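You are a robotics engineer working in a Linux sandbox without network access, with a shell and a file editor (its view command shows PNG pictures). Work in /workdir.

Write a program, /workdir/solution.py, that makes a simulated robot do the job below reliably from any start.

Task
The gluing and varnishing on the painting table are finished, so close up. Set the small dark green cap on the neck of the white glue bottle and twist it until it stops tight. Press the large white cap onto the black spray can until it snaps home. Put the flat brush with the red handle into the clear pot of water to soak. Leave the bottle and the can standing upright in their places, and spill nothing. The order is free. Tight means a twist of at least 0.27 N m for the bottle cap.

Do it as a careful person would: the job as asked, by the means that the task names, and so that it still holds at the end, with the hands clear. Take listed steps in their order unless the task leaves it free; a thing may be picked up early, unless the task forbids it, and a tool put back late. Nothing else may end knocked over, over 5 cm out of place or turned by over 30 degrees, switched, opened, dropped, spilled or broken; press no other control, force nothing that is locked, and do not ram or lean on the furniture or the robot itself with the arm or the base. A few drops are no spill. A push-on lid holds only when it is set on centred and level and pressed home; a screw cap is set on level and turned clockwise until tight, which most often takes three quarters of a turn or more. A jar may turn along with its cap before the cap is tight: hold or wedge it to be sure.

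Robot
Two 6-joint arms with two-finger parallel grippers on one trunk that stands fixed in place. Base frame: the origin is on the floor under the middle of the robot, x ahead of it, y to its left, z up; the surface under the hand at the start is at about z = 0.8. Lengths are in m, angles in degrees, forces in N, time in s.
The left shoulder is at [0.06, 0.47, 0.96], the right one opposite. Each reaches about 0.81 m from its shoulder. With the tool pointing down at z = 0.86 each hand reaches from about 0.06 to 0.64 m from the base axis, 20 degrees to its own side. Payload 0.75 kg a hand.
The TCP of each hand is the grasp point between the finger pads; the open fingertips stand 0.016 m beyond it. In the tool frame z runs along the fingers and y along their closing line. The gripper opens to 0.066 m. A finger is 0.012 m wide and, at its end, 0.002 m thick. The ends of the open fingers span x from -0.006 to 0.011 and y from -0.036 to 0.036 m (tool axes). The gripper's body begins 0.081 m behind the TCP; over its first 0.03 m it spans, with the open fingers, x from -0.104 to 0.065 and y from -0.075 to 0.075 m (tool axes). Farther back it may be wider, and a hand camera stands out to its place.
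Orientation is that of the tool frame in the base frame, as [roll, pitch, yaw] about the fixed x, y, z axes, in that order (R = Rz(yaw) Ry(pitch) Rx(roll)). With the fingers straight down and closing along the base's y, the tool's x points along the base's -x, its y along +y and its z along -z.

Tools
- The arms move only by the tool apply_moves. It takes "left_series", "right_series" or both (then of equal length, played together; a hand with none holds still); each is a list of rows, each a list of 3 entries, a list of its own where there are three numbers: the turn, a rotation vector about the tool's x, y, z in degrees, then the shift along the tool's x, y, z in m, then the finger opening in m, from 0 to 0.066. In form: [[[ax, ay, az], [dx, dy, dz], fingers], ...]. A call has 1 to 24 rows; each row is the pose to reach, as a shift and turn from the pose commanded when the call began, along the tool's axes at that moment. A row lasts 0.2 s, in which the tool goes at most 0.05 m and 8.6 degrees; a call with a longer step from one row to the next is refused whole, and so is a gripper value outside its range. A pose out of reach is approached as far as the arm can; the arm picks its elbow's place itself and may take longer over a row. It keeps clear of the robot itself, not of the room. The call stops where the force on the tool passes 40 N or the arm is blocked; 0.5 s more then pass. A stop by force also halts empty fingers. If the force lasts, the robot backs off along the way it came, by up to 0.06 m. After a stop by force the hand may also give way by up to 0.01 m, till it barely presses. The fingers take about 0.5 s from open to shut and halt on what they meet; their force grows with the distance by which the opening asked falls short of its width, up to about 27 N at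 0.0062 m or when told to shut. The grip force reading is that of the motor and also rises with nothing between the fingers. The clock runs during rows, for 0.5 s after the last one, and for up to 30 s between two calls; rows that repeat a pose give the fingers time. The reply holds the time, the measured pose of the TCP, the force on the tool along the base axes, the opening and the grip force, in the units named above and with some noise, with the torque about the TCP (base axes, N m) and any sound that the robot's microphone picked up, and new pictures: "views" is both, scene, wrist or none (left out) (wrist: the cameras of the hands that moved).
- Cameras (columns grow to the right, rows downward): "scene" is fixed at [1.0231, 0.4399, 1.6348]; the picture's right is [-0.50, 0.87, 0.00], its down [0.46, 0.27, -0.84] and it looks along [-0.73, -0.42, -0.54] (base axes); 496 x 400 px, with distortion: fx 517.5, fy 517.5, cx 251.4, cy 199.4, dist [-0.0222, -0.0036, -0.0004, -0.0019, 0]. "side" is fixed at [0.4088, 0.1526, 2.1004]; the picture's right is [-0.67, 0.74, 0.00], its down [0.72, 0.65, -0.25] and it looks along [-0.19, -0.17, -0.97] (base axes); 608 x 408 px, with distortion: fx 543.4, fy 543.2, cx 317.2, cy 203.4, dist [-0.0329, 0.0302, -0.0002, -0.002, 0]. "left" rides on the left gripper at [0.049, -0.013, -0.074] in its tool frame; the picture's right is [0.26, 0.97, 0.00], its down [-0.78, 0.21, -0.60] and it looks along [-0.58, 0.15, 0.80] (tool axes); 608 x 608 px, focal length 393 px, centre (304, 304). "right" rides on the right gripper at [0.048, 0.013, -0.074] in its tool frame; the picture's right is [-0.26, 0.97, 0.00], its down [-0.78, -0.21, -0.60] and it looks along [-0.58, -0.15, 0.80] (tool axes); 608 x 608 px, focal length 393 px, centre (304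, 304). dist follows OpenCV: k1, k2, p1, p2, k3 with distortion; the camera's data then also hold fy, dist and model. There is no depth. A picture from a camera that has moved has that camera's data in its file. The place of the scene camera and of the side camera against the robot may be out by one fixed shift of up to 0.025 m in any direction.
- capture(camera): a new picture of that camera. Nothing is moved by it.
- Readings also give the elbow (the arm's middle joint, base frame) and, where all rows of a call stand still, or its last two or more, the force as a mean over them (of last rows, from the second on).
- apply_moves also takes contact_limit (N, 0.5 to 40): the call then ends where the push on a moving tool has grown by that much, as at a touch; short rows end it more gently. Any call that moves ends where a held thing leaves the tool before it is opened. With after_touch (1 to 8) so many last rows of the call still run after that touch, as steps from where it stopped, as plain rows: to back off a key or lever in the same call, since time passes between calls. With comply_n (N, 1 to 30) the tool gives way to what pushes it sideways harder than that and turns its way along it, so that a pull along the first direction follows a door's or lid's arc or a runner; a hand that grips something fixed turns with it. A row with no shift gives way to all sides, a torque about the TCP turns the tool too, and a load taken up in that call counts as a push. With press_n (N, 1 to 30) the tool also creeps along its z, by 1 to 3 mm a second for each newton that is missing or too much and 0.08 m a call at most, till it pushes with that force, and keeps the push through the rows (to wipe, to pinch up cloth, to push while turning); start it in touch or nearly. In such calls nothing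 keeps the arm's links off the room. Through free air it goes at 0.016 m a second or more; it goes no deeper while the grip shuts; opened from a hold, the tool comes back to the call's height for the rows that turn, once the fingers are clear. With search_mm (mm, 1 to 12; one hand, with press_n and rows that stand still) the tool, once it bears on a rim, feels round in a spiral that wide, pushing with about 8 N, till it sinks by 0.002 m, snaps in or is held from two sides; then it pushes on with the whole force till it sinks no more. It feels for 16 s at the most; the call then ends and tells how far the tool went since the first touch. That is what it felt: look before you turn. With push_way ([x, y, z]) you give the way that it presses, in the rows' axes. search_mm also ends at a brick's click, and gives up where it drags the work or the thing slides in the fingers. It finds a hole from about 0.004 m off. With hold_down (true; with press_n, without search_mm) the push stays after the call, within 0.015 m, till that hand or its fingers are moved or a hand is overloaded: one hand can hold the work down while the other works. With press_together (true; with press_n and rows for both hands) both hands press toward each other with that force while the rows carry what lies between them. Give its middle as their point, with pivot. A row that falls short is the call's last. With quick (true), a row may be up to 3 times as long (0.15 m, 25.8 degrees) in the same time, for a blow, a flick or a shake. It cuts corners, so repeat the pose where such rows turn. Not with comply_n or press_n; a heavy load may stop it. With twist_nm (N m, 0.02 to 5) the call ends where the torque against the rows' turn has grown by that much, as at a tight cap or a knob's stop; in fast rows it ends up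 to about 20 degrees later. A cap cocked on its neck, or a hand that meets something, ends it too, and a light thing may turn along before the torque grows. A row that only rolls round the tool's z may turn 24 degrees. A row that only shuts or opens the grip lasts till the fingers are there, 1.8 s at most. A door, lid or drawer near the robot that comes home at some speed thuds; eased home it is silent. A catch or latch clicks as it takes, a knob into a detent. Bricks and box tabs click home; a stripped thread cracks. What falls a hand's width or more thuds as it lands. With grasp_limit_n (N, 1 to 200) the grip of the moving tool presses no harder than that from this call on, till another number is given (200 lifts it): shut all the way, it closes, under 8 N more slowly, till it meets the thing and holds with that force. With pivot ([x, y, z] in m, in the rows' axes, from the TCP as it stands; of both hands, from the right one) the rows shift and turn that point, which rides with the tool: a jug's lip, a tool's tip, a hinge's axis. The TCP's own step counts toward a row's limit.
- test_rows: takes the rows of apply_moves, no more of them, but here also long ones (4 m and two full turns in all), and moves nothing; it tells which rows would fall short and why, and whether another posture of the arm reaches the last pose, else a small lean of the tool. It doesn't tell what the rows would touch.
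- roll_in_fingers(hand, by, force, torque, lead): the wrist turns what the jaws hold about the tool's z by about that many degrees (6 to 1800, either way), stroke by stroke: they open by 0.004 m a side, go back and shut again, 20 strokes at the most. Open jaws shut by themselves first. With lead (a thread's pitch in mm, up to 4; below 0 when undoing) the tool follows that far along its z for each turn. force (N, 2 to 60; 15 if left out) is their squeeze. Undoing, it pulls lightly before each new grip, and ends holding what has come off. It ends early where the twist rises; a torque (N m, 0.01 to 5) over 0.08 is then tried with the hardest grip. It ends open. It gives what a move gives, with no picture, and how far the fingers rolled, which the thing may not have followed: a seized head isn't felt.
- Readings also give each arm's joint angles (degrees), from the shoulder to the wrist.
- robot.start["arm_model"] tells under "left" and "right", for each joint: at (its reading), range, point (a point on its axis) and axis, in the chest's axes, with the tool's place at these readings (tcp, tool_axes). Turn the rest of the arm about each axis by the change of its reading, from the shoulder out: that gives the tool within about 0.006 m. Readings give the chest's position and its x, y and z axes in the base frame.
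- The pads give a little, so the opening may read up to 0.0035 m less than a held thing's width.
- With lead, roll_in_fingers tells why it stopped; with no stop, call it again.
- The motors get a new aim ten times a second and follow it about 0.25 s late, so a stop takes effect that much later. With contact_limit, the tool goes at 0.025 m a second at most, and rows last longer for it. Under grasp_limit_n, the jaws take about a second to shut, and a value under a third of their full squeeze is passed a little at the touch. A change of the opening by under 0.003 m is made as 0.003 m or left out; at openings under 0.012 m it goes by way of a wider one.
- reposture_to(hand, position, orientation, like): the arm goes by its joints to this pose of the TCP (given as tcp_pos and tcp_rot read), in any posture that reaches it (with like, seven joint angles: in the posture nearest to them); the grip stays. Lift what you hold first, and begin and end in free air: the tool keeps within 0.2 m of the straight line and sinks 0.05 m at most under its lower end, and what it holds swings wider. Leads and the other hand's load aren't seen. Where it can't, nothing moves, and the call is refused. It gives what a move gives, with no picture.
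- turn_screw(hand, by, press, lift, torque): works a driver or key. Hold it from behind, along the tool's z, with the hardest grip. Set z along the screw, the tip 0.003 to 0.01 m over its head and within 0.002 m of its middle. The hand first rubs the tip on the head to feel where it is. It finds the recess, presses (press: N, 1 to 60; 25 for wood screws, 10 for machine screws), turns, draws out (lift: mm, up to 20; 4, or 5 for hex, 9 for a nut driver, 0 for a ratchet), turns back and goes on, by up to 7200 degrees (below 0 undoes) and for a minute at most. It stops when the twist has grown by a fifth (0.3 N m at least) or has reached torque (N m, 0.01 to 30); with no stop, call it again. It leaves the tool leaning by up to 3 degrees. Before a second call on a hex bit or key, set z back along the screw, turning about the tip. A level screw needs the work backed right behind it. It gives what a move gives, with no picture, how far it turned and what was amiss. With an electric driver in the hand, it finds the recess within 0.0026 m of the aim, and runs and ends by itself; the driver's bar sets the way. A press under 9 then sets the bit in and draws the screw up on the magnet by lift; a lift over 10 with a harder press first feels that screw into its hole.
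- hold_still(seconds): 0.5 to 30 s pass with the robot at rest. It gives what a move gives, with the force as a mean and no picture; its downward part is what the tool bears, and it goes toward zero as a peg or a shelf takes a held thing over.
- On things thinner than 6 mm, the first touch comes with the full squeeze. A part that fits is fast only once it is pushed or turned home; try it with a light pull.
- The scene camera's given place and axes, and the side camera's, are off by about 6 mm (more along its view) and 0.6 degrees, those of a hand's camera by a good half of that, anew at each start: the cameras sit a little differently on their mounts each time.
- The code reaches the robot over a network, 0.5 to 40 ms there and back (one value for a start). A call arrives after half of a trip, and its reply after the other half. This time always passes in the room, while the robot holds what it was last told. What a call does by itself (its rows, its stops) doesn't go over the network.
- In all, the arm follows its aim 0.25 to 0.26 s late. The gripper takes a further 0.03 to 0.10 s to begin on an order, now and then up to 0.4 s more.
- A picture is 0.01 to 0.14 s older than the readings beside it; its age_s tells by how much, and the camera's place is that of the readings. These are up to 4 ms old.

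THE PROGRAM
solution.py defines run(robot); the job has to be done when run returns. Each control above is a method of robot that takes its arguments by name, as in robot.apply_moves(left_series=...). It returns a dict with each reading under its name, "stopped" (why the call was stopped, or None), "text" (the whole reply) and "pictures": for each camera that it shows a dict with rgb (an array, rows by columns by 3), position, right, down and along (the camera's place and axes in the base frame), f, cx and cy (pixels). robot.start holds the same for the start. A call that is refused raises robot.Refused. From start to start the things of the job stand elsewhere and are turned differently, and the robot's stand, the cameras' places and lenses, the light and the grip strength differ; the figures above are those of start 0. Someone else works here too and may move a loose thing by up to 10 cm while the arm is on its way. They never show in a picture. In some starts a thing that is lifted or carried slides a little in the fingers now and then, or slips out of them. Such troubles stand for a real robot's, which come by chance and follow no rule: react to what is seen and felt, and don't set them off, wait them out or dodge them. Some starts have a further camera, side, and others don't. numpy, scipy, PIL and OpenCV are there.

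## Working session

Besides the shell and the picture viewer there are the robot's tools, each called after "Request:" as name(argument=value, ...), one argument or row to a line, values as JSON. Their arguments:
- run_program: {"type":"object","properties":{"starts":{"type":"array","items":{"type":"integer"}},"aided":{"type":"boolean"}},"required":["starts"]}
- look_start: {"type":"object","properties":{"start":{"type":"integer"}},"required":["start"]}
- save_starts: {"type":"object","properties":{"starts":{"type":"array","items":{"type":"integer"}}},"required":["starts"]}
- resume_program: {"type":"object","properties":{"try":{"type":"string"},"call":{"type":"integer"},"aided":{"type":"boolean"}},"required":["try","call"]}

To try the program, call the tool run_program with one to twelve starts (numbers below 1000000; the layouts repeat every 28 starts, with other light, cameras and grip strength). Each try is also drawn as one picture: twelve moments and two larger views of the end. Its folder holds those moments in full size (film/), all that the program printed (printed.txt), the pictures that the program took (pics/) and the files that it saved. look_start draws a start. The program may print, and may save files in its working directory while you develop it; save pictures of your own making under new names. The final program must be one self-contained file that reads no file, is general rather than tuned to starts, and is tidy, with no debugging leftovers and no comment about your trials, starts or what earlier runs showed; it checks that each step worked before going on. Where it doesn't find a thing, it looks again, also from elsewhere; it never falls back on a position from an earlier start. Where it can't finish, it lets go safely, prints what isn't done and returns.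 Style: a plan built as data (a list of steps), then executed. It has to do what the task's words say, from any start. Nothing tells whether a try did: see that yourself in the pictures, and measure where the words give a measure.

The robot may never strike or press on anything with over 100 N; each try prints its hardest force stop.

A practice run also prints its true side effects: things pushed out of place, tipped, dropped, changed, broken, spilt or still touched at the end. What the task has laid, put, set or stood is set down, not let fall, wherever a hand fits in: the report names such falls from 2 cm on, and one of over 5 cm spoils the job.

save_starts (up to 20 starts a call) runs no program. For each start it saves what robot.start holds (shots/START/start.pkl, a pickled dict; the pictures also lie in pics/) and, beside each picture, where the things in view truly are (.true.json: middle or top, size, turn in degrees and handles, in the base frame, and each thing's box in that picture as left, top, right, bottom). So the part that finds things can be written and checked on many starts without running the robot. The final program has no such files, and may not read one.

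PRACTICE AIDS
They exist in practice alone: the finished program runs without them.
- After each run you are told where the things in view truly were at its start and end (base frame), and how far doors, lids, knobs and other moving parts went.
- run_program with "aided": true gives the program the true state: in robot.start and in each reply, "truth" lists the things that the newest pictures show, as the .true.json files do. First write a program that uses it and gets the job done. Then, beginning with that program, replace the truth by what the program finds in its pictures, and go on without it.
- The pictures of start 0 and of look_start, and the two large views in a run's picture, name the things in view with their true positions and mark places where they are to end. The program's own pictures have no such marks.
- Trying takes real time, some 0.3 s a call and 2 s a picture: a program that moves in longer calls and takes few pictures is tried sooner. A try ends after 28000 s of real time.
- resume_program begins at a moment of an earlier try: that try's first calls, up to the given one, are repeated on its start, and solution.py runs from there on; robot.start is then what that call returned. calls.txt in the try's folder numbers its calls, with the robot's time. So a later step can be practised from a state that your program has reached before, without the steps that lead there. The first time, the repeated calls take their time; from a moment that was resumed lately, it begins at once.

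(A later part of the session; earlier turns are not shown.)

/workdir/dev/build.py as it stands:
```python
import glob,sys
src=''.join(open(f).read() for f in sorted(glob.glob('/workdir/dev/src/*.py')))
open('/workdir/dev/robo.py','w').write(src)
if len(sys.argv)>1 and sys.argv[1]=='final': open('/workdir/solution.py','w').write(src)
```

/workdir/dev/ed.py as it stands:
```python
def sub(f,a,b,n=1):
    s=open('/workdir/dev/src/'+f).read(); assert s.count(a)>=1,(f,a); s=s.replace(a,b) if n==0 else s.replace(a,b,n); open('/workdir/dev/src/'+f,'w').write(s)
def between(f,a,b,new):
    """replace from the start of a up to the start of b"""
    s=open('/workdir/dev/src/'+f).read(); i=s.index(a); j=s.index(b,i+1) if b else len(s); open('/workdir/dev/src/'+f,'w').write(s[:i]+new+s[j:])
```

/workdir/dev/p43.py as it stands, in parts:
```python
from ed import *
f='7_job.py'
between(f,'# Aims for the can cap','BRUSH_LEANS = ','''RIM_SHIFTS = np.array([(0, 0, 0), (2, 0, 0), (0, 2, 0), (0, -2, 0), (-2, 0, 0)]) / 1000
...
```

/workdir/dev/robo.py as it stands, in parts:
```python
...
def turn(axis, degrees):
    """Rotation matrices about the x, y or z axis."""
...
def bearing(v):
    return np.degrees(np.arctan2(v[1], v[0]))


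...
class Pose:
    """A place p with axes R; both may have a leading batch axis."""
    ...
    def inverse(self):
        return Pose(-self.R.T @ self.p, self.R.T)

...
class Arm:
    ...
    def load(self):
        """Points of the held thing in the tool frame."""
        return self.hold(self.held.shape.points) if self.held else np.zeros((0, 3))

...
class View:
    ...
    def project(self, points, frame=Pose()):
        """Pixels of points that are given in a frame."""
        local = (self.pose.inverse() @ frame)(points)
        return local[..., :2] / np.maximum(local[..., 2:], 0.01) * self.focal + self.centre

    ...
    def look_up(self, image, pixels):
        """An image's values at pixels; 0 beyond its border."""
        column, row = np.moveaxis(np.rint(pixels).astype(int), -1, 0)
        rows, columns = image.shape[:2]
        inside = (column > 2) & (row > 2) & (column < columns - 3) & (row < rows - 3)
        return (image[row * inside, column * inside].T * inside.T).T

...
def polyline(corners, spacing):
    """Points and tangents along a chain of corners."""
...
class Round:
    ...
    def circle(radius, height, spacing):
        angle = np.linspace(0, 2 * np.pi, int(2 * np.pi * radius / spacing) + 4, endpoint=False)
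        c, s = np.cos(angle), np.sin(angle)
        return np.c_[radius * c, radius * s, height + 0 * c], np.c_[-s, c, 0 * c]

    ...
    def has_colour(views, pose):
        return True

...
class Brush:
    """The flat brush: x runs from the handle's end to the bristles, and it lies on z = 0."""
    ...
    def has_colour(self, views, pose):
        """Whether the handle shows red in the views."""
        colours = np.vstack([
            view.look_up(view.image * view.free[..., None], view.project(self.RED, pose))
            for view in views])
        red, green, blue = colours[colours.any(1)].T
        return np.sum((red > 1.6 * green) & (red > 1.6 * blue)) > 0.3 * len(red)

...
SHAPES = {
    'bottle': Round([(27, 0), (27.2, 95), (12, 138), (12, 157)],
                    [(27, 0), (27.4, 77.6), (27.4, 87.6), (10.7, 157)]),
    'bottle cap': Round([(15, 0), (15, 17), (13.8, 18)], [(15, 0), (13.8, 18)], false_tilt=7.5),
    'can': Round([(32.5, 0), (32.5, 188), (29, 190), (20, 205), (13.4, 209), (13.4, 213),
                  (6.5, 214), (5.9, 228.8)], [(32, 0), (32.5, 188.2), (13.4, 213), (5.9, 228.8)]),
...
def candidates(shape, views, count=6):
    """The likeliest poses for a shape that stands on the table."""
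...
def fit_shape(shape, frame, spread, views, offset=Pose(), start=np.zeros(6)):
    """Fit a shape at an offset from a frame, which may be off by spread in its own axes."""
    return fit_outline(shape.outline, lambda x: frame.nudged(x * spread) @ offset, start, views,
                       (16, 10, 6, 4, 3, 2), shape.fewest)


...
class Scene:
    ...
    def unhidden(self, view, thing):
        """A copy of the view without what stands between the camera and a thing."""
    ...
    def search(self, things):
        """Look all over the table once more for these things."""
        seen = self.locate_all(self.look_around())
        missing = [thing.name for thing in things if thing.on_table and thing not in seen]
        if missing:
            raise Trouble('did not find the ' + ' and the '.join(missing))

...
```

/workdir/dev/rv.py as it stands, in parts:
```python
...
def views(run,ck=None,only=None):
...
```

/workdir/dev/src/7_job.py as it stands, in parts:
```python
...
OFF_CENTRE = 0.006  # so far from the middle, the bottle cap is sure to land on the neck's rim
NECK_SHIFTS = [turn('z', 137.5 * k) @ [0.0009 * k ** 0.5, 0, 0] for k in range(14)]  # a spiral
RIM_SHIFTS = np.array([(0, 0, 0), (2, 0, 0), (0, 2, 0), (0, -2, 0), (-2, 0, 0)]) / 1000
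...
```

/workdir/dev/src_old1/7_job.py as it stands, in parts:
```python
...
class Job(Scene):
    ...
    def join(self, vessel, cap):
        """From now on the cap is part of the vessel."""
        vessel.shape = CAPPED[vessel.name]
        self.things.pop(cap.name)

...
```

```bash
cd /workdir/runs; python - <<'E'
import pickle,numpy as np,re
for s,a,b in ((146,147,300),(146,404,460),(126,162,333),(126,398,423)):
    L={l['n']:l for l in pickle.load(open(f'042_start{s}/log.pkl','rb'))}
    P={int(l.split()[0]):l for l in open(f'042_start{s}/dev.txt') if ' press ' in l}
    print('###',s)
    for n in range(a,b):
        T={t['name']:t for t in L[n].get('truth') or []}
        if n in P and ('(4,)' in P[n] or '(1, 5)' in P[n]) and 'bottle cap' in T and 'glue bottle' in T:
            c,g=T['bottle cap'],T['glue bottle']
            p=eval(re.search(r' p (\[.*?\])',P[n])[1])
            print(n,'cap-bottle',np.round((np.array(c['centre'])-g['centre'])[:2]*1e3),'z',c['centre'][2],'tilt',c['tilt'],g['tilt'],'bottle',g['centre'],'tool',p)
E
```

```text
### 146
156 cap-bottle [3. 4.] z 0.966 tilt 1 0 bottle [0.386, 0.165, 0.878] tool [0.3914, 0.1647, 0.9744]
166 cap-bottle [-1. -1.] z 0.965 tilt 2 0 bottle [0.386, 0.165, 0.878] tool [0.3872, 0.1601, 0.9739]
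176 cap-bottle [-3.  1.] z 0.965 tilt 2 0 bottle [0.386, 0.165, 0.878] tool [0.3858, 0.1616, 0.9738]
184 cap-bottle [ 0. -3.] z 0.965 tilt 2 1 bottle [0.386, 0.166, 0.878] tool [0.3883, 0.1592, 0.9737]
193 cap-bottle [-2.  1.] z 0.966 tilt 1 0 bottle [0.386, 0.165, 0.878] tool [0.3873, 0.1626, 0.9742]
204 cap-bottle [-5. -1.] z 0.965 tilt 2 0 bottle [0.386, 0.165, 0.878] tool [0.3843, 0.1602, 0.9734]
216 cap-bottle [-1. -1.] z 0.965 tilt 2 0 bottle [0.386, 0.165, 0.878] tool [0.388, 0.1603, 0.9735]
227 cap-bottle [-6. -2.] z 0.966 tilt 3 0 bottle [0.389, 0.17, 0.878] tool [0.3856, 0.1636, 0.974]
238 cap-bottle [-6. -8.] z 0.965 tilt 1 0 bottle [0.389, 0.17, 0.878] tool [0.3864, 0.1578, 0.9733]
249 cap-bottle [-2. -4.] z 0.966 tilt 2 1 bottle [0.388, 0.17, 0.879] tool [0.3889, 0.1618, 0.9739]
261 cap-bottle [-9. -5.] z 0.965 tilt 2 0 bottle [0.39, 0.17, 0.878] tool [0.384, 0.1614, 0.9731]
270 cap-bottle [-4. -8.] z 0.965 tilt 1 0 bottle [0.389, 0.17, 0.878] tool [0.3872, 0.1577, 0.9733]
279 cap-bottle [-6. -1.] z 0.965 tilt 1 0 bottle [0.39, 0.169, 0.878] tool [0.3862, 0.164, 0.9733]
291 cap-bottle [-9. -7.] z 0.966 tilt 3 0 bottle [0.39, 0.17, 0.878] tool [0.3841, 0.1594, 0.9739]
### 146
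414 cap-bottle [2. 4.] z 0.966 tilt 0 0 bottle [0.388, 0.191, 0.878] tool [0.3917, 0.1932, 0.9735]
423 cap-bottle [-3.  0.] z 0.965 tilt 1 0 bottle [0.39, 0.19, 0.878] tool [0.389, 0.1875, 0.973]
433 cap-bottle [-4.  1.] z 0.965 tilt 2 0 bottle [0.389, 0.191, 0.878] tool [0.3867, 0.1898, 0.9731]
443 cap-bottle [-1. -1.] z 0.966 tilt 4 0 bottle [0.389, 0.19, 0.878] tool [0.3891, 0.1863, 0.9736]
454 cap-bottle [-2.  1.] z 0.957 tilt 2 2 bottle [0.389, 0.191, 0.879] tool [0.3884, 0.1901, 0.9648]
455 cap-bottle [-2.  1.] z 0.957 tilt 2 2 bottle [0.389, 0.191, 0.879] tool [0.3884, 0.1901, 0.9648]
### 126
174 cap-bottle [5. 4.] z 0.966 tilt 2 0 bottle [0.395, 0.125, 0.878] tool [0.3944, 0.127, 0.9722]
182 cap-bottle [-2.  0.] z 0.965 tilt 2 0 bottle [0.396, 0.125, 0.878] tool [0.3889, 0.123, 0.971]
195 cap-bottle [-2.  1.] z 0.965 tilt 2 0 bottle [0.396, 0.125, 0.878] tool [0.3882, 0.1244, 0.9708]
206 cap-bottle [-1. -2.] z 0.966 tilt 2 0 bottle [0.395, 0.126, 0.878] tool [0.3888, 0.1226, 0.9717]
215 cap-bottle [-1.  3.] z 0.965 tilt 2 0 bottle [0.395, 0.125, 0.878] tool [0.3888, 0.126, 0.9712]
231 cap-bottle [-3.  0.] z 0.966 tilt 1 1 bottle [0.394, 0.126, 0.879] tool [0.3859, 0.1235, 0.9714]
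240 cap-bottle [1. 0.] z 0.966 tilt 1 1 bottle [0.395, 0.125, 0.878] tool [0.3907, 0.1234, 0.9714]
250 cap-bottle [-2.  4.] z 0.966 tilt 2 0 bottle [0.395, 0.125, 0.878] tool [0.3873, 0.1266, 0.9712]
264 cap-bottle [-3. -2.] z 0.966 tilt 2 0 bottle [0.396, 0.125, 0.878] tool [0.3879, 0.1217, 0.9713]
278 cap-bottle [2. 1.] z 0.966 tilt 1 0 bottle [0.395, 0.125, 0.878] tool [0.3913, 0.1247, 0.9719]
292 cap-bottle [-4.  3.] z 0.965 tilt 2 0 bottle [0.395, 0.125, 0.878] tool [0.3853, 0.1265, 0.9711]
303 cap-bottle [ 1. -1.] z 0.966 tilt 1 1 bottle [0.394, 0.126, 0.879] tool [0.3893, 0.1228, 0.9715]
315 cap-bottle [-1.  4.] z 0.966 tilt 1 0 bottle [0.395, 0.125, 0.878] tool [0.3884, 0.1274, 0.972]
322 cap-bottle [-3. -1.] z 0.966 tilt 1 1 bottle [0.395, 0.125, 0.879] tool [0.3865, 0.1226, 0.9716]
### 126
408 cap-bottle [4. 4.] z 0.966 tilt 2 0 bottle [0.397, 0.124, 0.878] tool [0.3961, 0.1256, 0.9733]
418 cap-bottle [-1.  1.] z 0.957 tilt 1 1 bottle [0.398, 0.122, 0.879] tool [0.3912, 0.1213, 0.9649]
```

```bash
cd /workdir/dev; cat > t19.py <<'E'
import pickle,numpy as np,re,glob,sys
for d in sorted(sum([glob.glob('/workdir/runs/'+a+'*') for a in sys.argv[1:]],[])):
    L={l['n']:l for l in pickle.load(open(d+'/log.pkl','rb'))}
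    on=False; out=[]
    for l in open(d+'/dev.txt'):
        if '=====' in l: on='set_bottle_cap' in l or '= set' in l; out+=['|']*on
        if not on: continue
        n=int(l.split()[0])
        if ' reach ' in l: goal=np.array(eval(re.search(r'(\[.*?\])',l)[1]))
        if ' press (2,)' in l:
            T={t['name']:t for t in L[n].get('truth') or []}; T0={t['name']:t for t in L[n-1].get('truth') or []}
            if 'bottle cap' not in T or 'glue bottle' not in T: continue
            p=np.array(eval(re.search(r' p (\[.*?\])',l)[1]))
            c,g=T['bottle cap'],T['glue bottle']
            out.append('%s%s d%s t%d'%('IN' if c['centre'][2]<.961 else '',np.round((np.array(c['centre'])-g['centre'])[:2]*1e3).astype(int).tolist(),np.round((p-goal)[:2]*1e3,1).tolist(),c['tilt']))
    print(d.split('/')[-1],len(out),' ; '.join(out[:8]).replace(', ',','))
E
python t19.py 042 041; python t19.py 040 039 | cut -c1-170
```

```text
041_start131 4 | ; [-2,3] d[1.3,-1.7] t6 ; [3,-2] d[1.7,-1.3] t5 ; IN[-1,2] d[-0.9,0.8] t2
042_start126 19 | ; [5,3] d[1.0,-1.5] t1 ; [-1,0] d[-1.1,-0.3] t1 ; [-1,1] d[0.0,0.1] t2 ; [0,-1] d[0.2,-0.8] t2 ; [0,2] d[-0.3,0.3] t2 ; [-1,-1] d[0.6,-1.8] t2 ; [2,-1] d[1.1,-0.6] t1
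042_start131 13 | ; [4,6] d[-0.9,1.9] t1 ; [-1,2] d[0.9,-1.8] t0 ; [-1,4] d[0.1,-0.7] t0 ; [0,3] d[0.2,0.7] t0 ; [1,6] d[0.2,1.4] t1 ; [-2,2] d[0.0,-1.5] t1 ; [1,2] d[0.1,0.1] t0
042_start146 22 | ; [2,4] d[-0.1,-0.5] t1 ; [-1,-2] d[0.8,-1.0] t1 ; [-3,1] d[-0.7,1.1] t2 ; [0,-4] d[1.7,-1.9] t2 ; [-2,2] d[-0.8,1.2] t2 ; [-5,-1] d[-1.3,0.2] t2 ; [0,-2] d[-0.1,0.3] t1
042_start147 11 | ; [3,4] d[-0.2,0.1] t1 ; [-1,0] d[-0.5,0.1] t1 ; [-3,1] d[-0.3,0.1] t1 ; [0,-2] d[1.1,-0.8] t1 ; [-1,2] d[-0.6,0.9] t1 ; [-3,-1] d[0.6,-0.5] t1 ; [-1,-1] d[-1.0,0.1] t1
042_start148 3 | ; [5,4] d[1.5,-0.9] t0 ; [-1,0] d[-0.6,-0.8] t1
042_start149 6 | ; [1,6] d[0.0,0.4] t1 ; [-2,0] d[0.2,-0.7] t1 ; [-2,1] d[0.5,-0.6] t1 ; [-1,-1] d[0.6,-0.5] t1 ; IN[0,0] d[0.5,-0.9] t0
042_start151 4 | ; [5,4] d[0.1,-1.4] t0 ; [-2,0] d[-0.7,-0.7] t1 ; [-1,0] d[0.0,-0.7] t1
042_start152 4 | ; [5,3] d[1.3,-1.3] t1 ; [-2,1] d[-1.0,0.8] t1 ; [1,-1] d[2.1,-1.2] t2
042_start153 5 | ; [3,5] d[-0.1,-0.2] t0 ; [-1,1] d[0.5,0.1] t1 ; [-3,2] d[-1.1,0.2] t1 ; [0,-1] d[1.4,-1.0] t1
042_start154 3 | ; [5,5] d[0.2,-0.4] t1 ; [1,1] d[1.0,-0.4] t2
042_start155 4 | ; [6,2] d[1.9,-2.4] t1 ; [-2,1] d[-0.2,-0.1] t1 ; IN[0,1] d[0.9,-0.2] t1
042_start156 3 | ; [5,3] d[0.9,-1.3] t1 ; [-1,0] d[-1.3,0.3] t1
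039_start117 2 | ; [0,1] d[0.2,0.0] t0
039_start122 2 | ; [-1,1] d[-0.3,-0.1] t1
039_start131 2 | ; [0,2] d[0.1,0.0] t1
039_start132 2 | ; [0,1] d[-0.5,-0.1] t1
039_start133 5 | ; [-2,0] d[0.6,-0.7] t0 ; [-3,1] d[0.1,-0.4] t1 ; [-3,2] d[-1.2,1.8] t0 ; [0,2] d[0.6,-0.3] t1
039_start134 7 | ; [-1,1] d[-0.3,0.3] t1 ; [-2,2] d[0.0,-0.1] t1 ; [-2,0] d[-0.5,0.5] t1 ; [1,2] d[1.0,-0.3] t1 ; [-2,-1] d[1.2,-1.4] t1 ; [0,0] d[-0.7,0.4] t0
039_start135 3 | ; [0,-2] d[0.7,-1.2] t2 ; IN[-2,-1] d[-0.2,0.1] t1
039_start136 4 | ; [2,-2] d[2.3,-2.5] t1 ; [0,1] d[0.9,-0.4] t0 ; [-1,1] d[-1.0,1.3] t0
039_start137 2 | ; [1,1] d[0.5,0.4] t1
039_start150 2 | ; [1,0] d[0.4,-0.5] t0
039_start178 2 | ; [0,-1] d[0.9,-0.9] t1
039_start66 2 | ; [1,-1] d[1.5,-2.1] t2
040_start126 4 | ; [2,-2] d[2.9,-3.5] t1 ; [-1,2] d[-0.4,0.4] t1 ; [0,-1] d[0.1,-0.8] t0
040_start131 2 | ; [-1,3] d[-0.3,0.6] t1
040_start135 2 | ; IN[0,0] d[0.7,-0.1] t0
040_start138 2 | ; [0,1] d[-0.1,-0.5] t1
040_start139 2 | ; [1,-1] d[0.5,-0.2] t1
040_start140 3 | ; [2,-1] d[2.0,-0.7] t1 ; [-1,0] d[-0.8,-0.4] t1
040_start141 2 | ; [-1,0] d[0.4,-0.4] t1
040_start142 2 | ; [1,1] d[0.1,-0.6] t0
040_start143 2 | ; [1,1] d[0.5,-0.3] t0
040_start144 7 | ; [-2,2] d[-1.4,1.1] t1 ; [-2,2] d[-0.2,0.5] t1 ; [1,-2] d[1.5,-1.1] t1 ; [0,2] d[-0.2,0.5] t1 ; [-2,0] d[0.8,-0.4] t1 ; [1,-1] d[0.0,-0.6] t1
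040_start145 2 | ; [0,1] d[-0.6,0.8] t0
040_start146 6 | ; [-2,0] d[0.1,-0.2] t0 ; [-3,1] d[0.0,0.1] t1 ; [-2,-2] d[-0.1,-0.7] t5 ; [-1,1] d[-0.3,0.2] t1 ; [-3,-1] d[0.4,-0.5] t2
```

```bash
cd /workdir/dev; cat > t20.py <<'E'
import pickle,numpy as np,re,glob,sys
rows=[]
for d in sorted(sum([glob.glob('/workdir/runs/'+a+'*') for a in sys.argv[1:]],[])):
    L={l['n']:l for l in pickle.load(open(d+'/log.pkl','rb'))}
    on=False; new=int(d.split('/')[-1][:3])>=41
    for l in open(d+'/dev.txt'):
        if '=====' in l: on='set_bottle_cap' in l; k=0
        if not on: continue
        n=int(l.split()[0])
        if 'locate bottle 1' in l: b=np.array(eval(re.search(r' p (\[.*?\])',l)[1]))
        if ' reach ' in l: goal=np.array(eval(re.search(r'(\[.*?\])',l)[1])); side=l.split()[2]; nr=n
        if ' press (2,)' in l:
            T={t['name']:t for t in L[n].get('truth') or []}
            if 'bottle cap' not in T or 'glue bottle' not in T: continue
            p=np.array(eval(re.search(r' p (\[.*?\])',l)[1]))
            c,g=T['bottle cap'],T['glue bottle']
            if k==0: g0=goal
            r=p[:2]-[0.06,0.47 if side=='left' else -0.47]; r/=np.linalg.norm(r); M=np.array([r,[-r[1],r[0]]])
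            off=M@(np.array(c['centre'])-g['centre'])[:2]*1e3; dr=M@(p-goal)[:2]*1e3; cm=M@(goal-g0)[:2]*1e3
            if new: cm=cm+[0,6]
            if k<4: rows.append([new,k,*off,*dr,*(off-dr-cm)])
            k+=1
R=np.array(rows); np.set_printoptions(precision=2,suppress=True)
for new in (0,1):
    for k in range(4):
        A=R[(R[:,0]==new)&(R[:,1]==k)][:,2:]
        if len(A): print(new,k,len(A),'off,drift,bias mean',A.mean(0),'sd',A.std(0))
E
python t20.py 036 037 039 040 042
```

```text
0 0 48 off,drift,bias mean [-0.23  0.12  0.67  0.05 -0.9   0.07] sd [1.4  0.82 1.13 0.32 0.83 0.75]
0 1 14 off,drift,bias mean [-1.9  -0.31  0.01  0.   -1.01 -0.24] sd [0.93 1.19 0.5  0.38 1.03 0.96]
0 2 11 off,drift,bias mean [-0.6  -0.98 -0.08 -0.04 -1.52 -0.17] sd [1.48 1.03 1.13 0.33 0.67 0.85]
0 3 6 off,drift,bias mean [-1.19  1.22  0.69  0.32 -1.57 -0.62] sd [0.87 0.71 1.04 0.31 0.72 0.4 ]
1 0 14 off,drift,bias mean [-0.06  5.68  0.82 -0.17 -0.89 -0.15] sd [1.7  0.72 1.22 0.34 0.87 0.75]
1 1 14 off,drift,bias mean [-1.03 -0.62  0.12 -0.34 -1.2  -0.16] sd [0.96 0.8  0.86 0.46 1.18 0.74]
1 2 10 off,drift,bias mean [-1.83 -0.42  0.35  0.   -1.24 -0.25] sd [1.51 0.84 0.99 0.37 1.02 0.89]
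1 3 7 off,drift,bias mean [ 0.71 -1.12  1.3   0.03 -1.49 -0.24] sd [1.57 1.33 0.99 0.31 0.98 0.99]
```

```bash
cd /workdir/dev; python - <<'E'
import numpy as np
g=np.random.default_rng(0); N=100000
b=g.normal(0,1,(N,2))*np.where(g.random((N,1))<.85,.8,1.8)+[-1,0]
for r in (0.8,1.2):
  for K in (14,):
    for s in (.4,.5,.6,.7,.9):
      for c in (0,.5):
        k=np.arange(K); a=np.radians(137.5*k); sp=s*np.sqrt(k)[:,None]*np.c_[np.cos(a),np.sin(a)]+[c,0]
        e=b[:,None]+sp+g.normal([.5,0],[1.1,.4],(N,K,2)); hit=np.linalg.norm(e,axis=2)<r
        print(r,K,s,c,'fail %.3f'%(~hit.any(1)).mean(),'mean tries %.1f'%np.where(hit.any(1),hit.argmax(1)+1,K).mean())
E
```

```text
0.8 14 0.4 0 fail 0.194 mean tries 6.4
0.8 14 0.4 0.5 fail 0.182 mean tries 6.1
0.8 14 0.5 0 fail 0.200 mean tries 6.4
0.8 14 0.5 0.5 fail 0.189 mean tries 6.2
0.8 14 0.6 0 fail 0.231 mean tries 6.7
0.8 14 0.6 0.5 fail 0.220 mean tries 6.4
0.8 14 0.7 0 fail 0.277 mean tries 7.0
0.8 14 0.7 0.5 fail 0.267 mean tries 6.7
0.8 14 0.9 0 fail 0.400 mean tries 7.8
0.8 14 0.9 0.5 fail 0.389 mean tries 7.5
1.2 14 0.4 0 fail 0.078 mean tries 3.9
1.2 14 0.4 0.5 fail 0.071 mean tries 3.7
1.2 14 0.5 0 fail 0.067 mean tries 3.9
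1.2 14 0.5 0.5 fail 0.063 mean tries 3.6
1.2 14 0.6 0 fail 0.062 mean tries 3.9
1.2 14 0.6 0.5 fail 0.058 mean tries 3.6
1.2 14 0.7 0 fail 0.067 mean tries 3.9
1.2 14 0.7 0.5 fail 0.062 mean tries 3.7
1.2 14 0.9 0 fail 0.110 mean tries 4.3
1.2 14 0.9 0.5 fail 0.103 mean tries 4.0
```

```bash
cd /workdir/runs/042_start153; python - <<'E'
import cv2,numpy as np,json,glob
fs=['pics/%s.png'%n for n in ('126_left','129_left','131_left','133_left','146_right','148_right','150_right','152_right','154_right')]
ims=[cv2.imread(f) for f in fs]
cv2.imwrite('/workdir/view/a.png',np.vstack([np.hstack(ims[i:i+3]) for i in (0,3,6)])[::1,::1])
E
```

```text
(no output)
```

View /workdir/view/a.png

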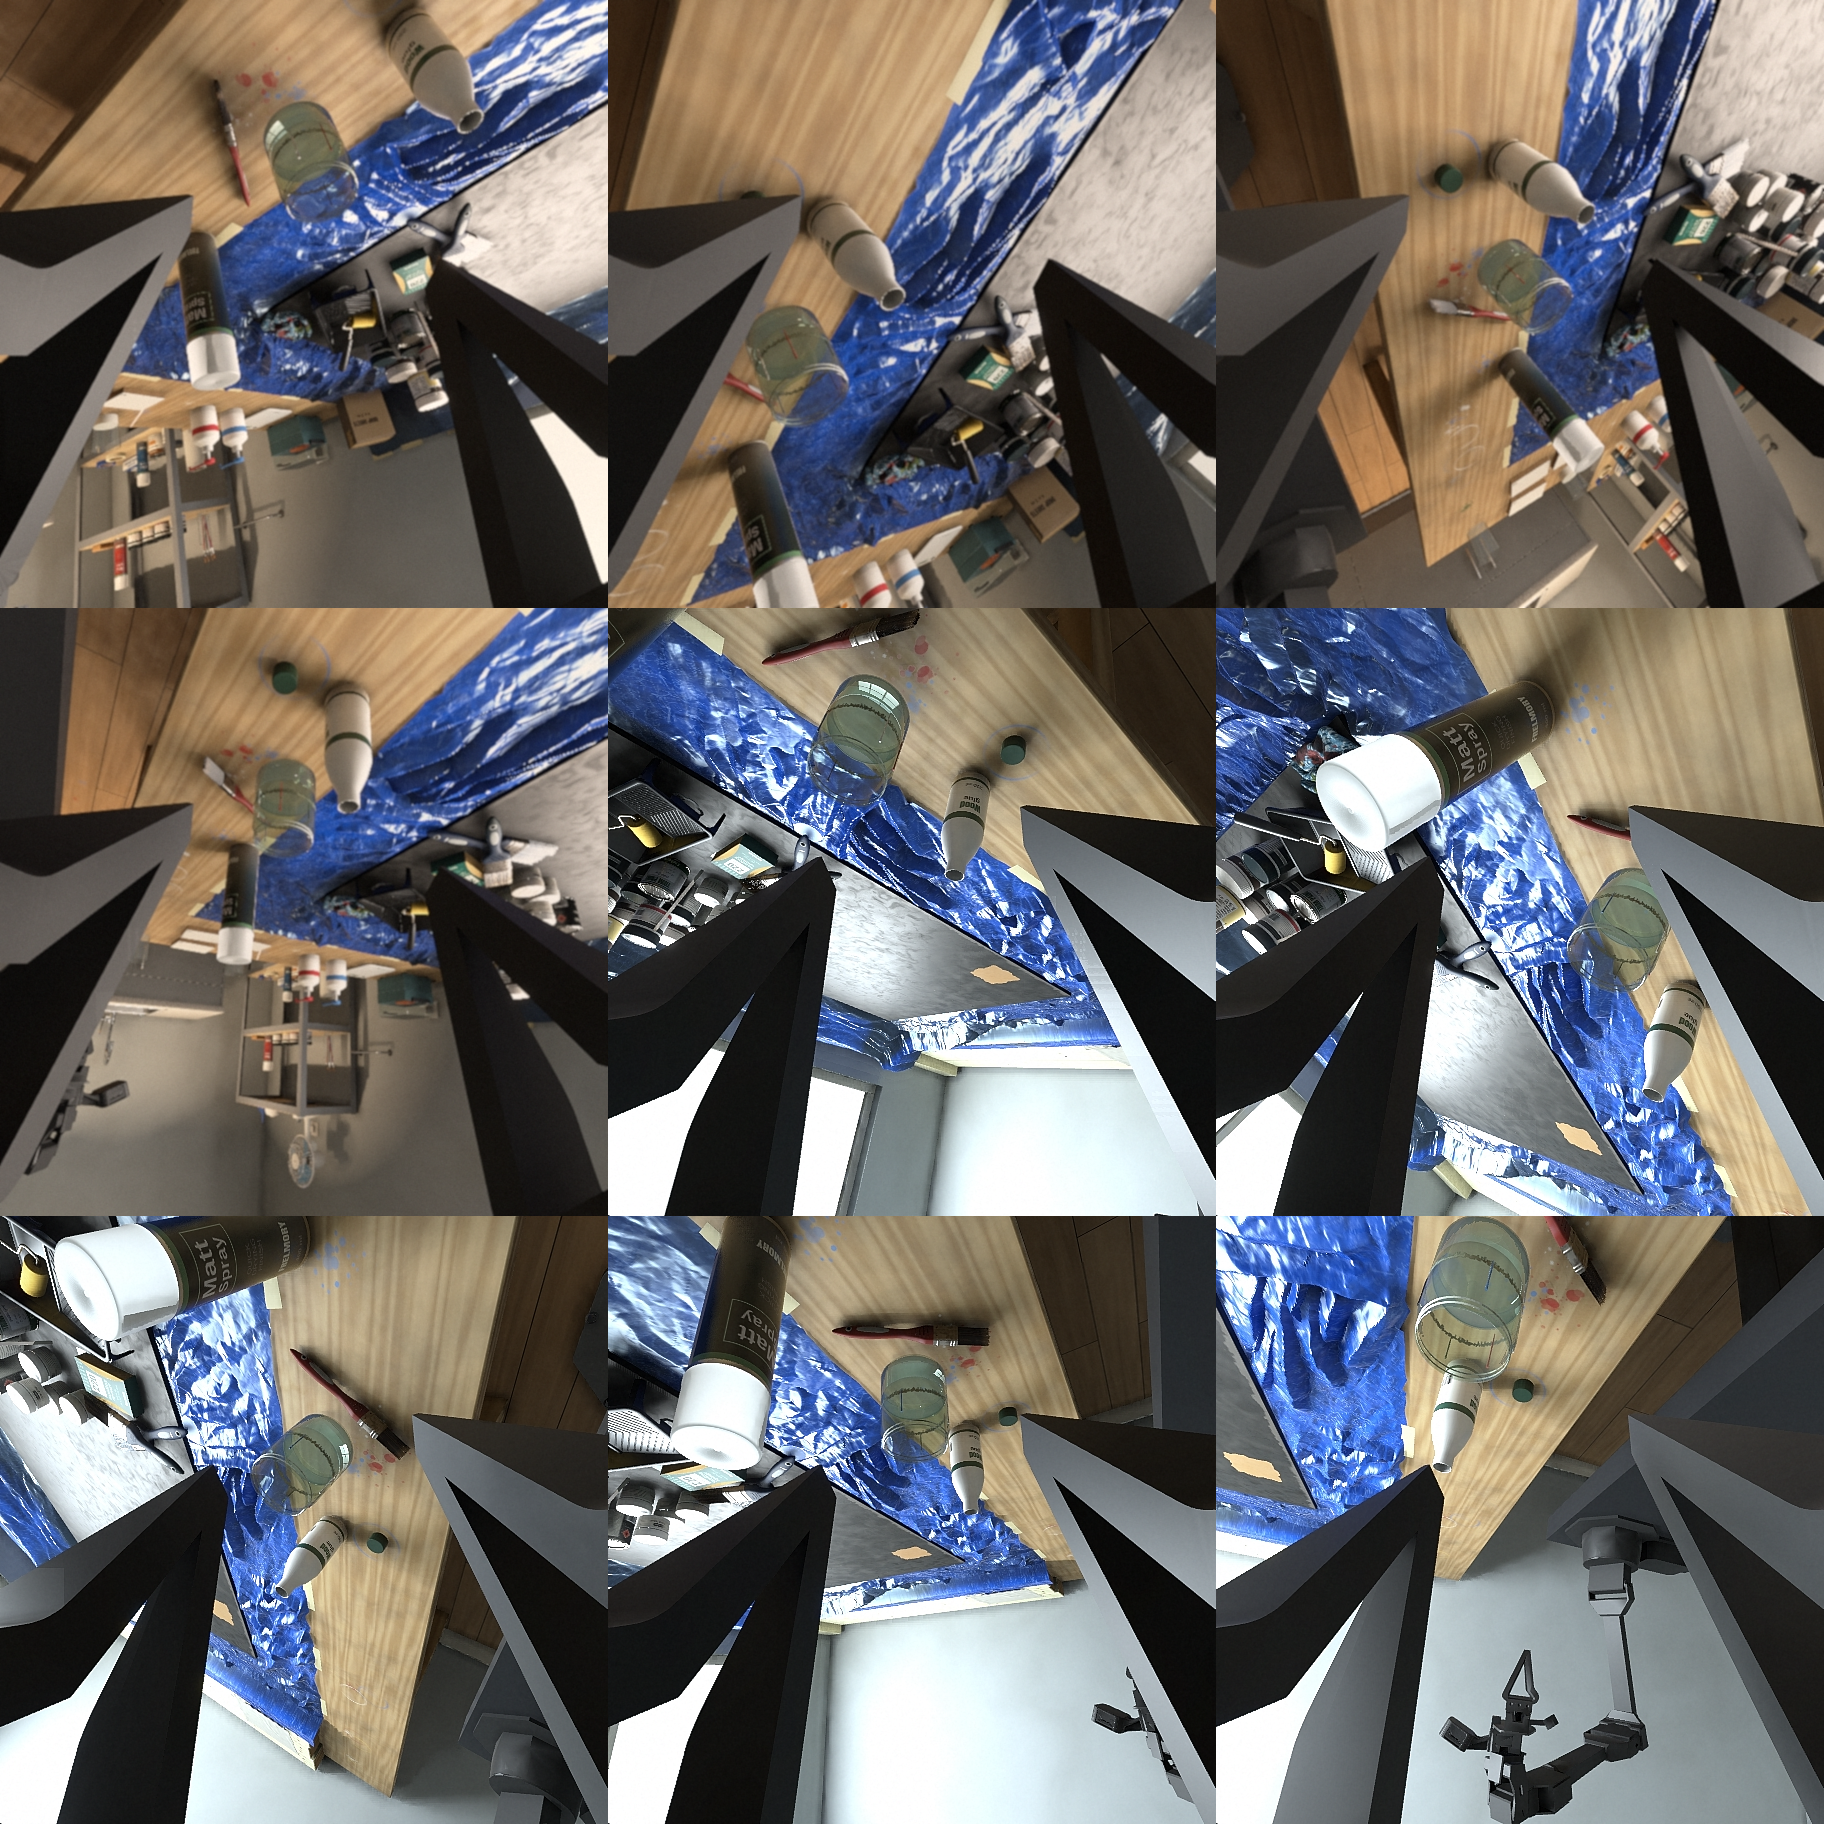

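```bash
cd /workdir/dev; python - <<'E'
from ed import *
sub('7_job.py',"NECK_SHIFTS = [turn('z', 137.5 * k) @ [0.0009 * k ** 0.5, 0, 0] for k in range(14)]","NECK_SHIFTS = [turn('z', 137.5 * k) @ [0.0007 * k ** 0.5, 0, 0] for k in range(16)]")
E
python build.py; cat rv.py; cat > t21.py <<'E'
from rv import *
import time
run='042_start153'; d='/workdir/runs/'+run
for a,b,ck in ((95,135,'ck_135'),(136,171,'ck_171'),(172,203,'ck_203')):
    J,V=views(run,d+'/'+ck+'.pkl',only=set(range(a,b+1)))
    br=J.things['brush']; br.shape=SHAPES['brush']; W=[J.unhidden(v,br) for v in V.values()]; print(len(W))
    for g in candidates(br.shape,W):
        p,s=fit_shape(br.shape,g,br.spread,W)
        print(np.round(g.p,3),round(bearing(g.R[:,0])),br.shape.has_colour(W,g),np.round(p.p,3),round(bearing(p.R[:,0])),round(s,2))
E
OMP_NUM_THREADS=1 timeout 500 python t21.py
```

```text
"""views of a dev run, with the calibration of its checkpoint"""
from dbg import *
import glob,json,re
from PIL import Image
def views(run,ck=None,only=None):
    run='/workdir/runs/'+run; log=pickle.load(open(run+'/log.pkl','rb'))
    J=pickle.load(open(ck or sorted(glob.glob(run+'/ck_*.pkl'))[0],'rb'))[0]
    fs=sorted(f for f in glob.glob(run+'/pics/*.png') if not f.split('/')[-1].startswith('000')); V={}; k=0
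    for l in log:
        if 'left_tcp_pos' in l:
            for a in J.arms: a.read(l)
        if l['call']=='capture':
            k+=1
            if only is not None and l['n'] not in only: continue
            (c,p),=l['pictures'].items(); p=dict(p,rgb=np.array(Image.open(fs[k-1]).convert('RGB')))
            v=View(getattr(J,c),p); v.cover_fingers(); v.truth={t['name']:t for t in l.get('truth') or []}; V[l['n']]=v
    return J,V
14
[0.3   0.254 0.8  ] -88 False [0.3   0.248 0.796] -87 0.37
[0.302 0.378 0.8  ] -88 False [0.302 0.369 0.798] -87 0.36
[0.304 0.422 0.8  ] -88 False [0.303 0.42  0.798] -88 0.45
[0.552 0.368 0.8  ] -100 False [0.553 0.368 0.798] -100 0.28
[0.552 0.42  0.8  ] -96 False [0.551 0.412 0.798] -93 0.36
[ 0.3  -0.07  0.8 ] -88 False [ 0.3   -0.065  0.797] -88 0.41
14
[0.552 0.368 0.8  ] -100 False [0.555 0.37  0.797] -100 0.32
[0.554 0.338 0.8  ] -100 False [0.553 0.336 0.796] -97 0.32
[0.562 0.176 0.8  ] 88 False [0.563 0.178 0.797] 87 0.44
[0.302 0.242 0.8  ] -88 False [0.3   0.24  0.799] -87 0.36
[ 0.436 -0.106  0.8  ] 148 True [ 0.436 -0.104  0.804] 148 0.39
[0.302 0.274 0.8  ] -88 False [0.301 0.27  0.799] -87 0.36
14
[0.3   0.252 0.8  ] -88 False [0.3   0.247 0.796] -87 0.39
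[0.302 0.378 0.8  ] -88 False [0.301 0.372 0.798] -87 0.34
[0.302 0.414 0.8  ] -88 False [0.302 0.406 0.798] -88 0.37
[0.3   0.288 0.8  ] -88 False [0.3   0.273 0.796] -87 0.4
[0.552 0.37  0.8  ] -100 False [0.552 0.37  0.8  ] -101 0.31
[0.548 0.408 0.8  ] -92 False [0.551 0.399 0.798] -93 0.32
```

```bash
cd /workdir/dev; cat > t22.py <<'E'
from rv import *
import time,sys
class Edge(Brush):
    height=0.028
    def __init__(s,t=0.003,tilt=2.7,z=0.012):
        stance=Pose([0,0,z],turn('y',-tilt)@turn('x',90))
        def mark(chains,h):
            lines=[polyline(stance(np.insert(c,2,h,axis=1)),0.003) for c in chains]
            return [np.vstack(p) for p in zip(*lines)]
        s.faces={k:[mark([s.SIDE],-k*t),mark([s.SIDE*[1,-1],*s.FERRULE],k*t)] for k in (1,-1)}
        s.marks=[mark([s.SIDE[a:b]],k*t) for k in (1,-1) for a,b in ((1,9),(9,13))]
        s.points=stance(Brush().points-[0,0,.005])
    def outline(s,eye):
        return [np.vstack(p) for p in zip(*s.faces[1 if eye[1]<0 else -1])]
run='042_start153'; d='/workdir/runs/'+run
ims=[]
for a,b,ck in ((95,135,'ck_135'),(136,171,'ck_171'),(172,203,'ck_203')):
    J,V=views(run,d+'/'+ck+'.pkl',only=set(range(a,b+1)))
    br=J.things['brush']; br.shape=SHAPES['brush']; W=[J.unhidden(v,br) for v in V.values()]; print(len(W))
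    E=Edge()
    for sh in (br.shape,E):
      t=time.time(); G=candidates(sh,W,60); print(type(sh).__name__,time.time()-t)
      for i,g in enumerate(G):
        if not sh.has_colour(W,g): continue
        p,s=fit_shape(sh,g,br.spread,W); p2,s2=fit_shape(E,g,br.spread,W)
        print(i,np.round(g.p,3),round(bearing(g.R[:,0])),np.round(p.p,3),round(bearing(p.R[:,0])),round(s,2),round(s2,2))
    g=Pose([.436,-.104,.8],turn('z',148))
    print([(t,tl,round(fit_shape(Edge(t,tl),g,br.spread,W)[1],2)) for t in (.001,.002,.003,.004,.005) for tl in (2.7,)],[(tl,round(fit_shape(Edge(.003,tl),g,br.spread,W)[1],2)) for tl in (0,1,2,3.5)])
    p,s=fit_shape(E,g,br.spread,W); print(p.p)
    for v in W:
        uv=v.project(E.outline((p.inverse()@v.pose).p)[0],p); c=uv.mean(0).astype(int)
        if a==95 and c.min()>20 and c.max()<590 and v.look_up(v.free,uv).mean()>.6:
            im=cv2.resize(cv2.copyMakeBorder(v.rgb[...,::-1],100,100,100,100,0),None,fx=3,fy=3,interpolation=cv2.INTER_CUBIC)
            for u in uv: cv2.circle(im,tuple(int(k) for k in np.rint((u+100.5)*3)),1,(0,255,0),-1)
            ims.append(im[c[1]*3:c[1]*3+600,c[0]*3:c[0]*3+600])
ims=(ims+[0*ims[0]]*6)[:6]
cv2.imwrite('/workdir/view/a.png',np.vstack([np.hstack(ims[:3]),np.hstack(ims[3:])]))
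E
OMP_NUM_THREADS=1 timeout 550 python t22.py
```

```text
14
Brush 5.715576887130737
12 [ 0.436 -0.108  0.8  ] 148 [ 0.437 -0.105  0.805] 148 0.41 0.49
Edge 9.437186479568481
24 [ 0.438 -0.102  0.8  ] 144 [ 0.438 -0.104  0.8  ] 147 0.48 0.48
[(0.001, 2.7, np.float64(0.54)), (0.002, 2.7, np.float64(0.53)), (0.003, 2.7, np.float64(0.49)), (0.004, 2.7, np.float64(0.46)), (0.005, 2.7, np.float64(0.47))] [(0, np.float64(0.41)), (1, np.float64(0.45)), (2, np.float64(0.49)), (3.5, np.float64(0.47))]
[ 0.43772805 -0.10369185  0.79972538]
14
Brush 5.089201211929321
4 [ 0.436 -0.106  0.8  ] 148 [ 0.436 -0.104  0.804] 148 0.39 0.56
Edge 10.323017358779907
31 [ 0.438 -0.102  0.8  ] 144 [ 0.437 -0.104  0.798] 146 0.57 0.57
[(0.001, 2.7, np.float64(0.53)), (0.002, 2.7, np.float64(0.55)), (0.003, 2.7, np.float64(0.56)), (0.004, 2.7, np.float64(0.5)), (0.005, 2.7, np.float64(0.45))] [(0, np.float64(0.49)), (1, np.float64(0.54)), (2, np.float64(0.56)), (3.5, np.float64(0.55))]
[ 0.43743053 -0.10382303  0.79850361]
14
Brush 5.702028512954712
6 [ 0.436 -0.106  0.8  ] 148 [ 0.437 -0.104  0.804] 148 0.37 0.54
Edge 11.22481369972229
38 [ 0.438 -0.102  0.8  ] 144 [ 0.438 -0.104  0.798] 147 0.54 0.54
42 [ 0.428 -0.094  0.8  ] 148 [ 0.438 -0.104  0.798] 147 0.54 0.54
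[(0.001, 2.7, np.float64(0.52)), (0.002, 2.7, np.float64(0.55)), (0.003, 2.7, np.float64(0.54)), (0.004, 2.7, np.float64(0.48)), (0.005, 2.7, np.float64(0.46))] [(0, np.float64(0.46)), (1, np.float64(0.49)), (2, np.float64(0.52)), (3.5, np.float64(0.52))]
[ 0.43769063 -0.10363251  0.79844836]
```

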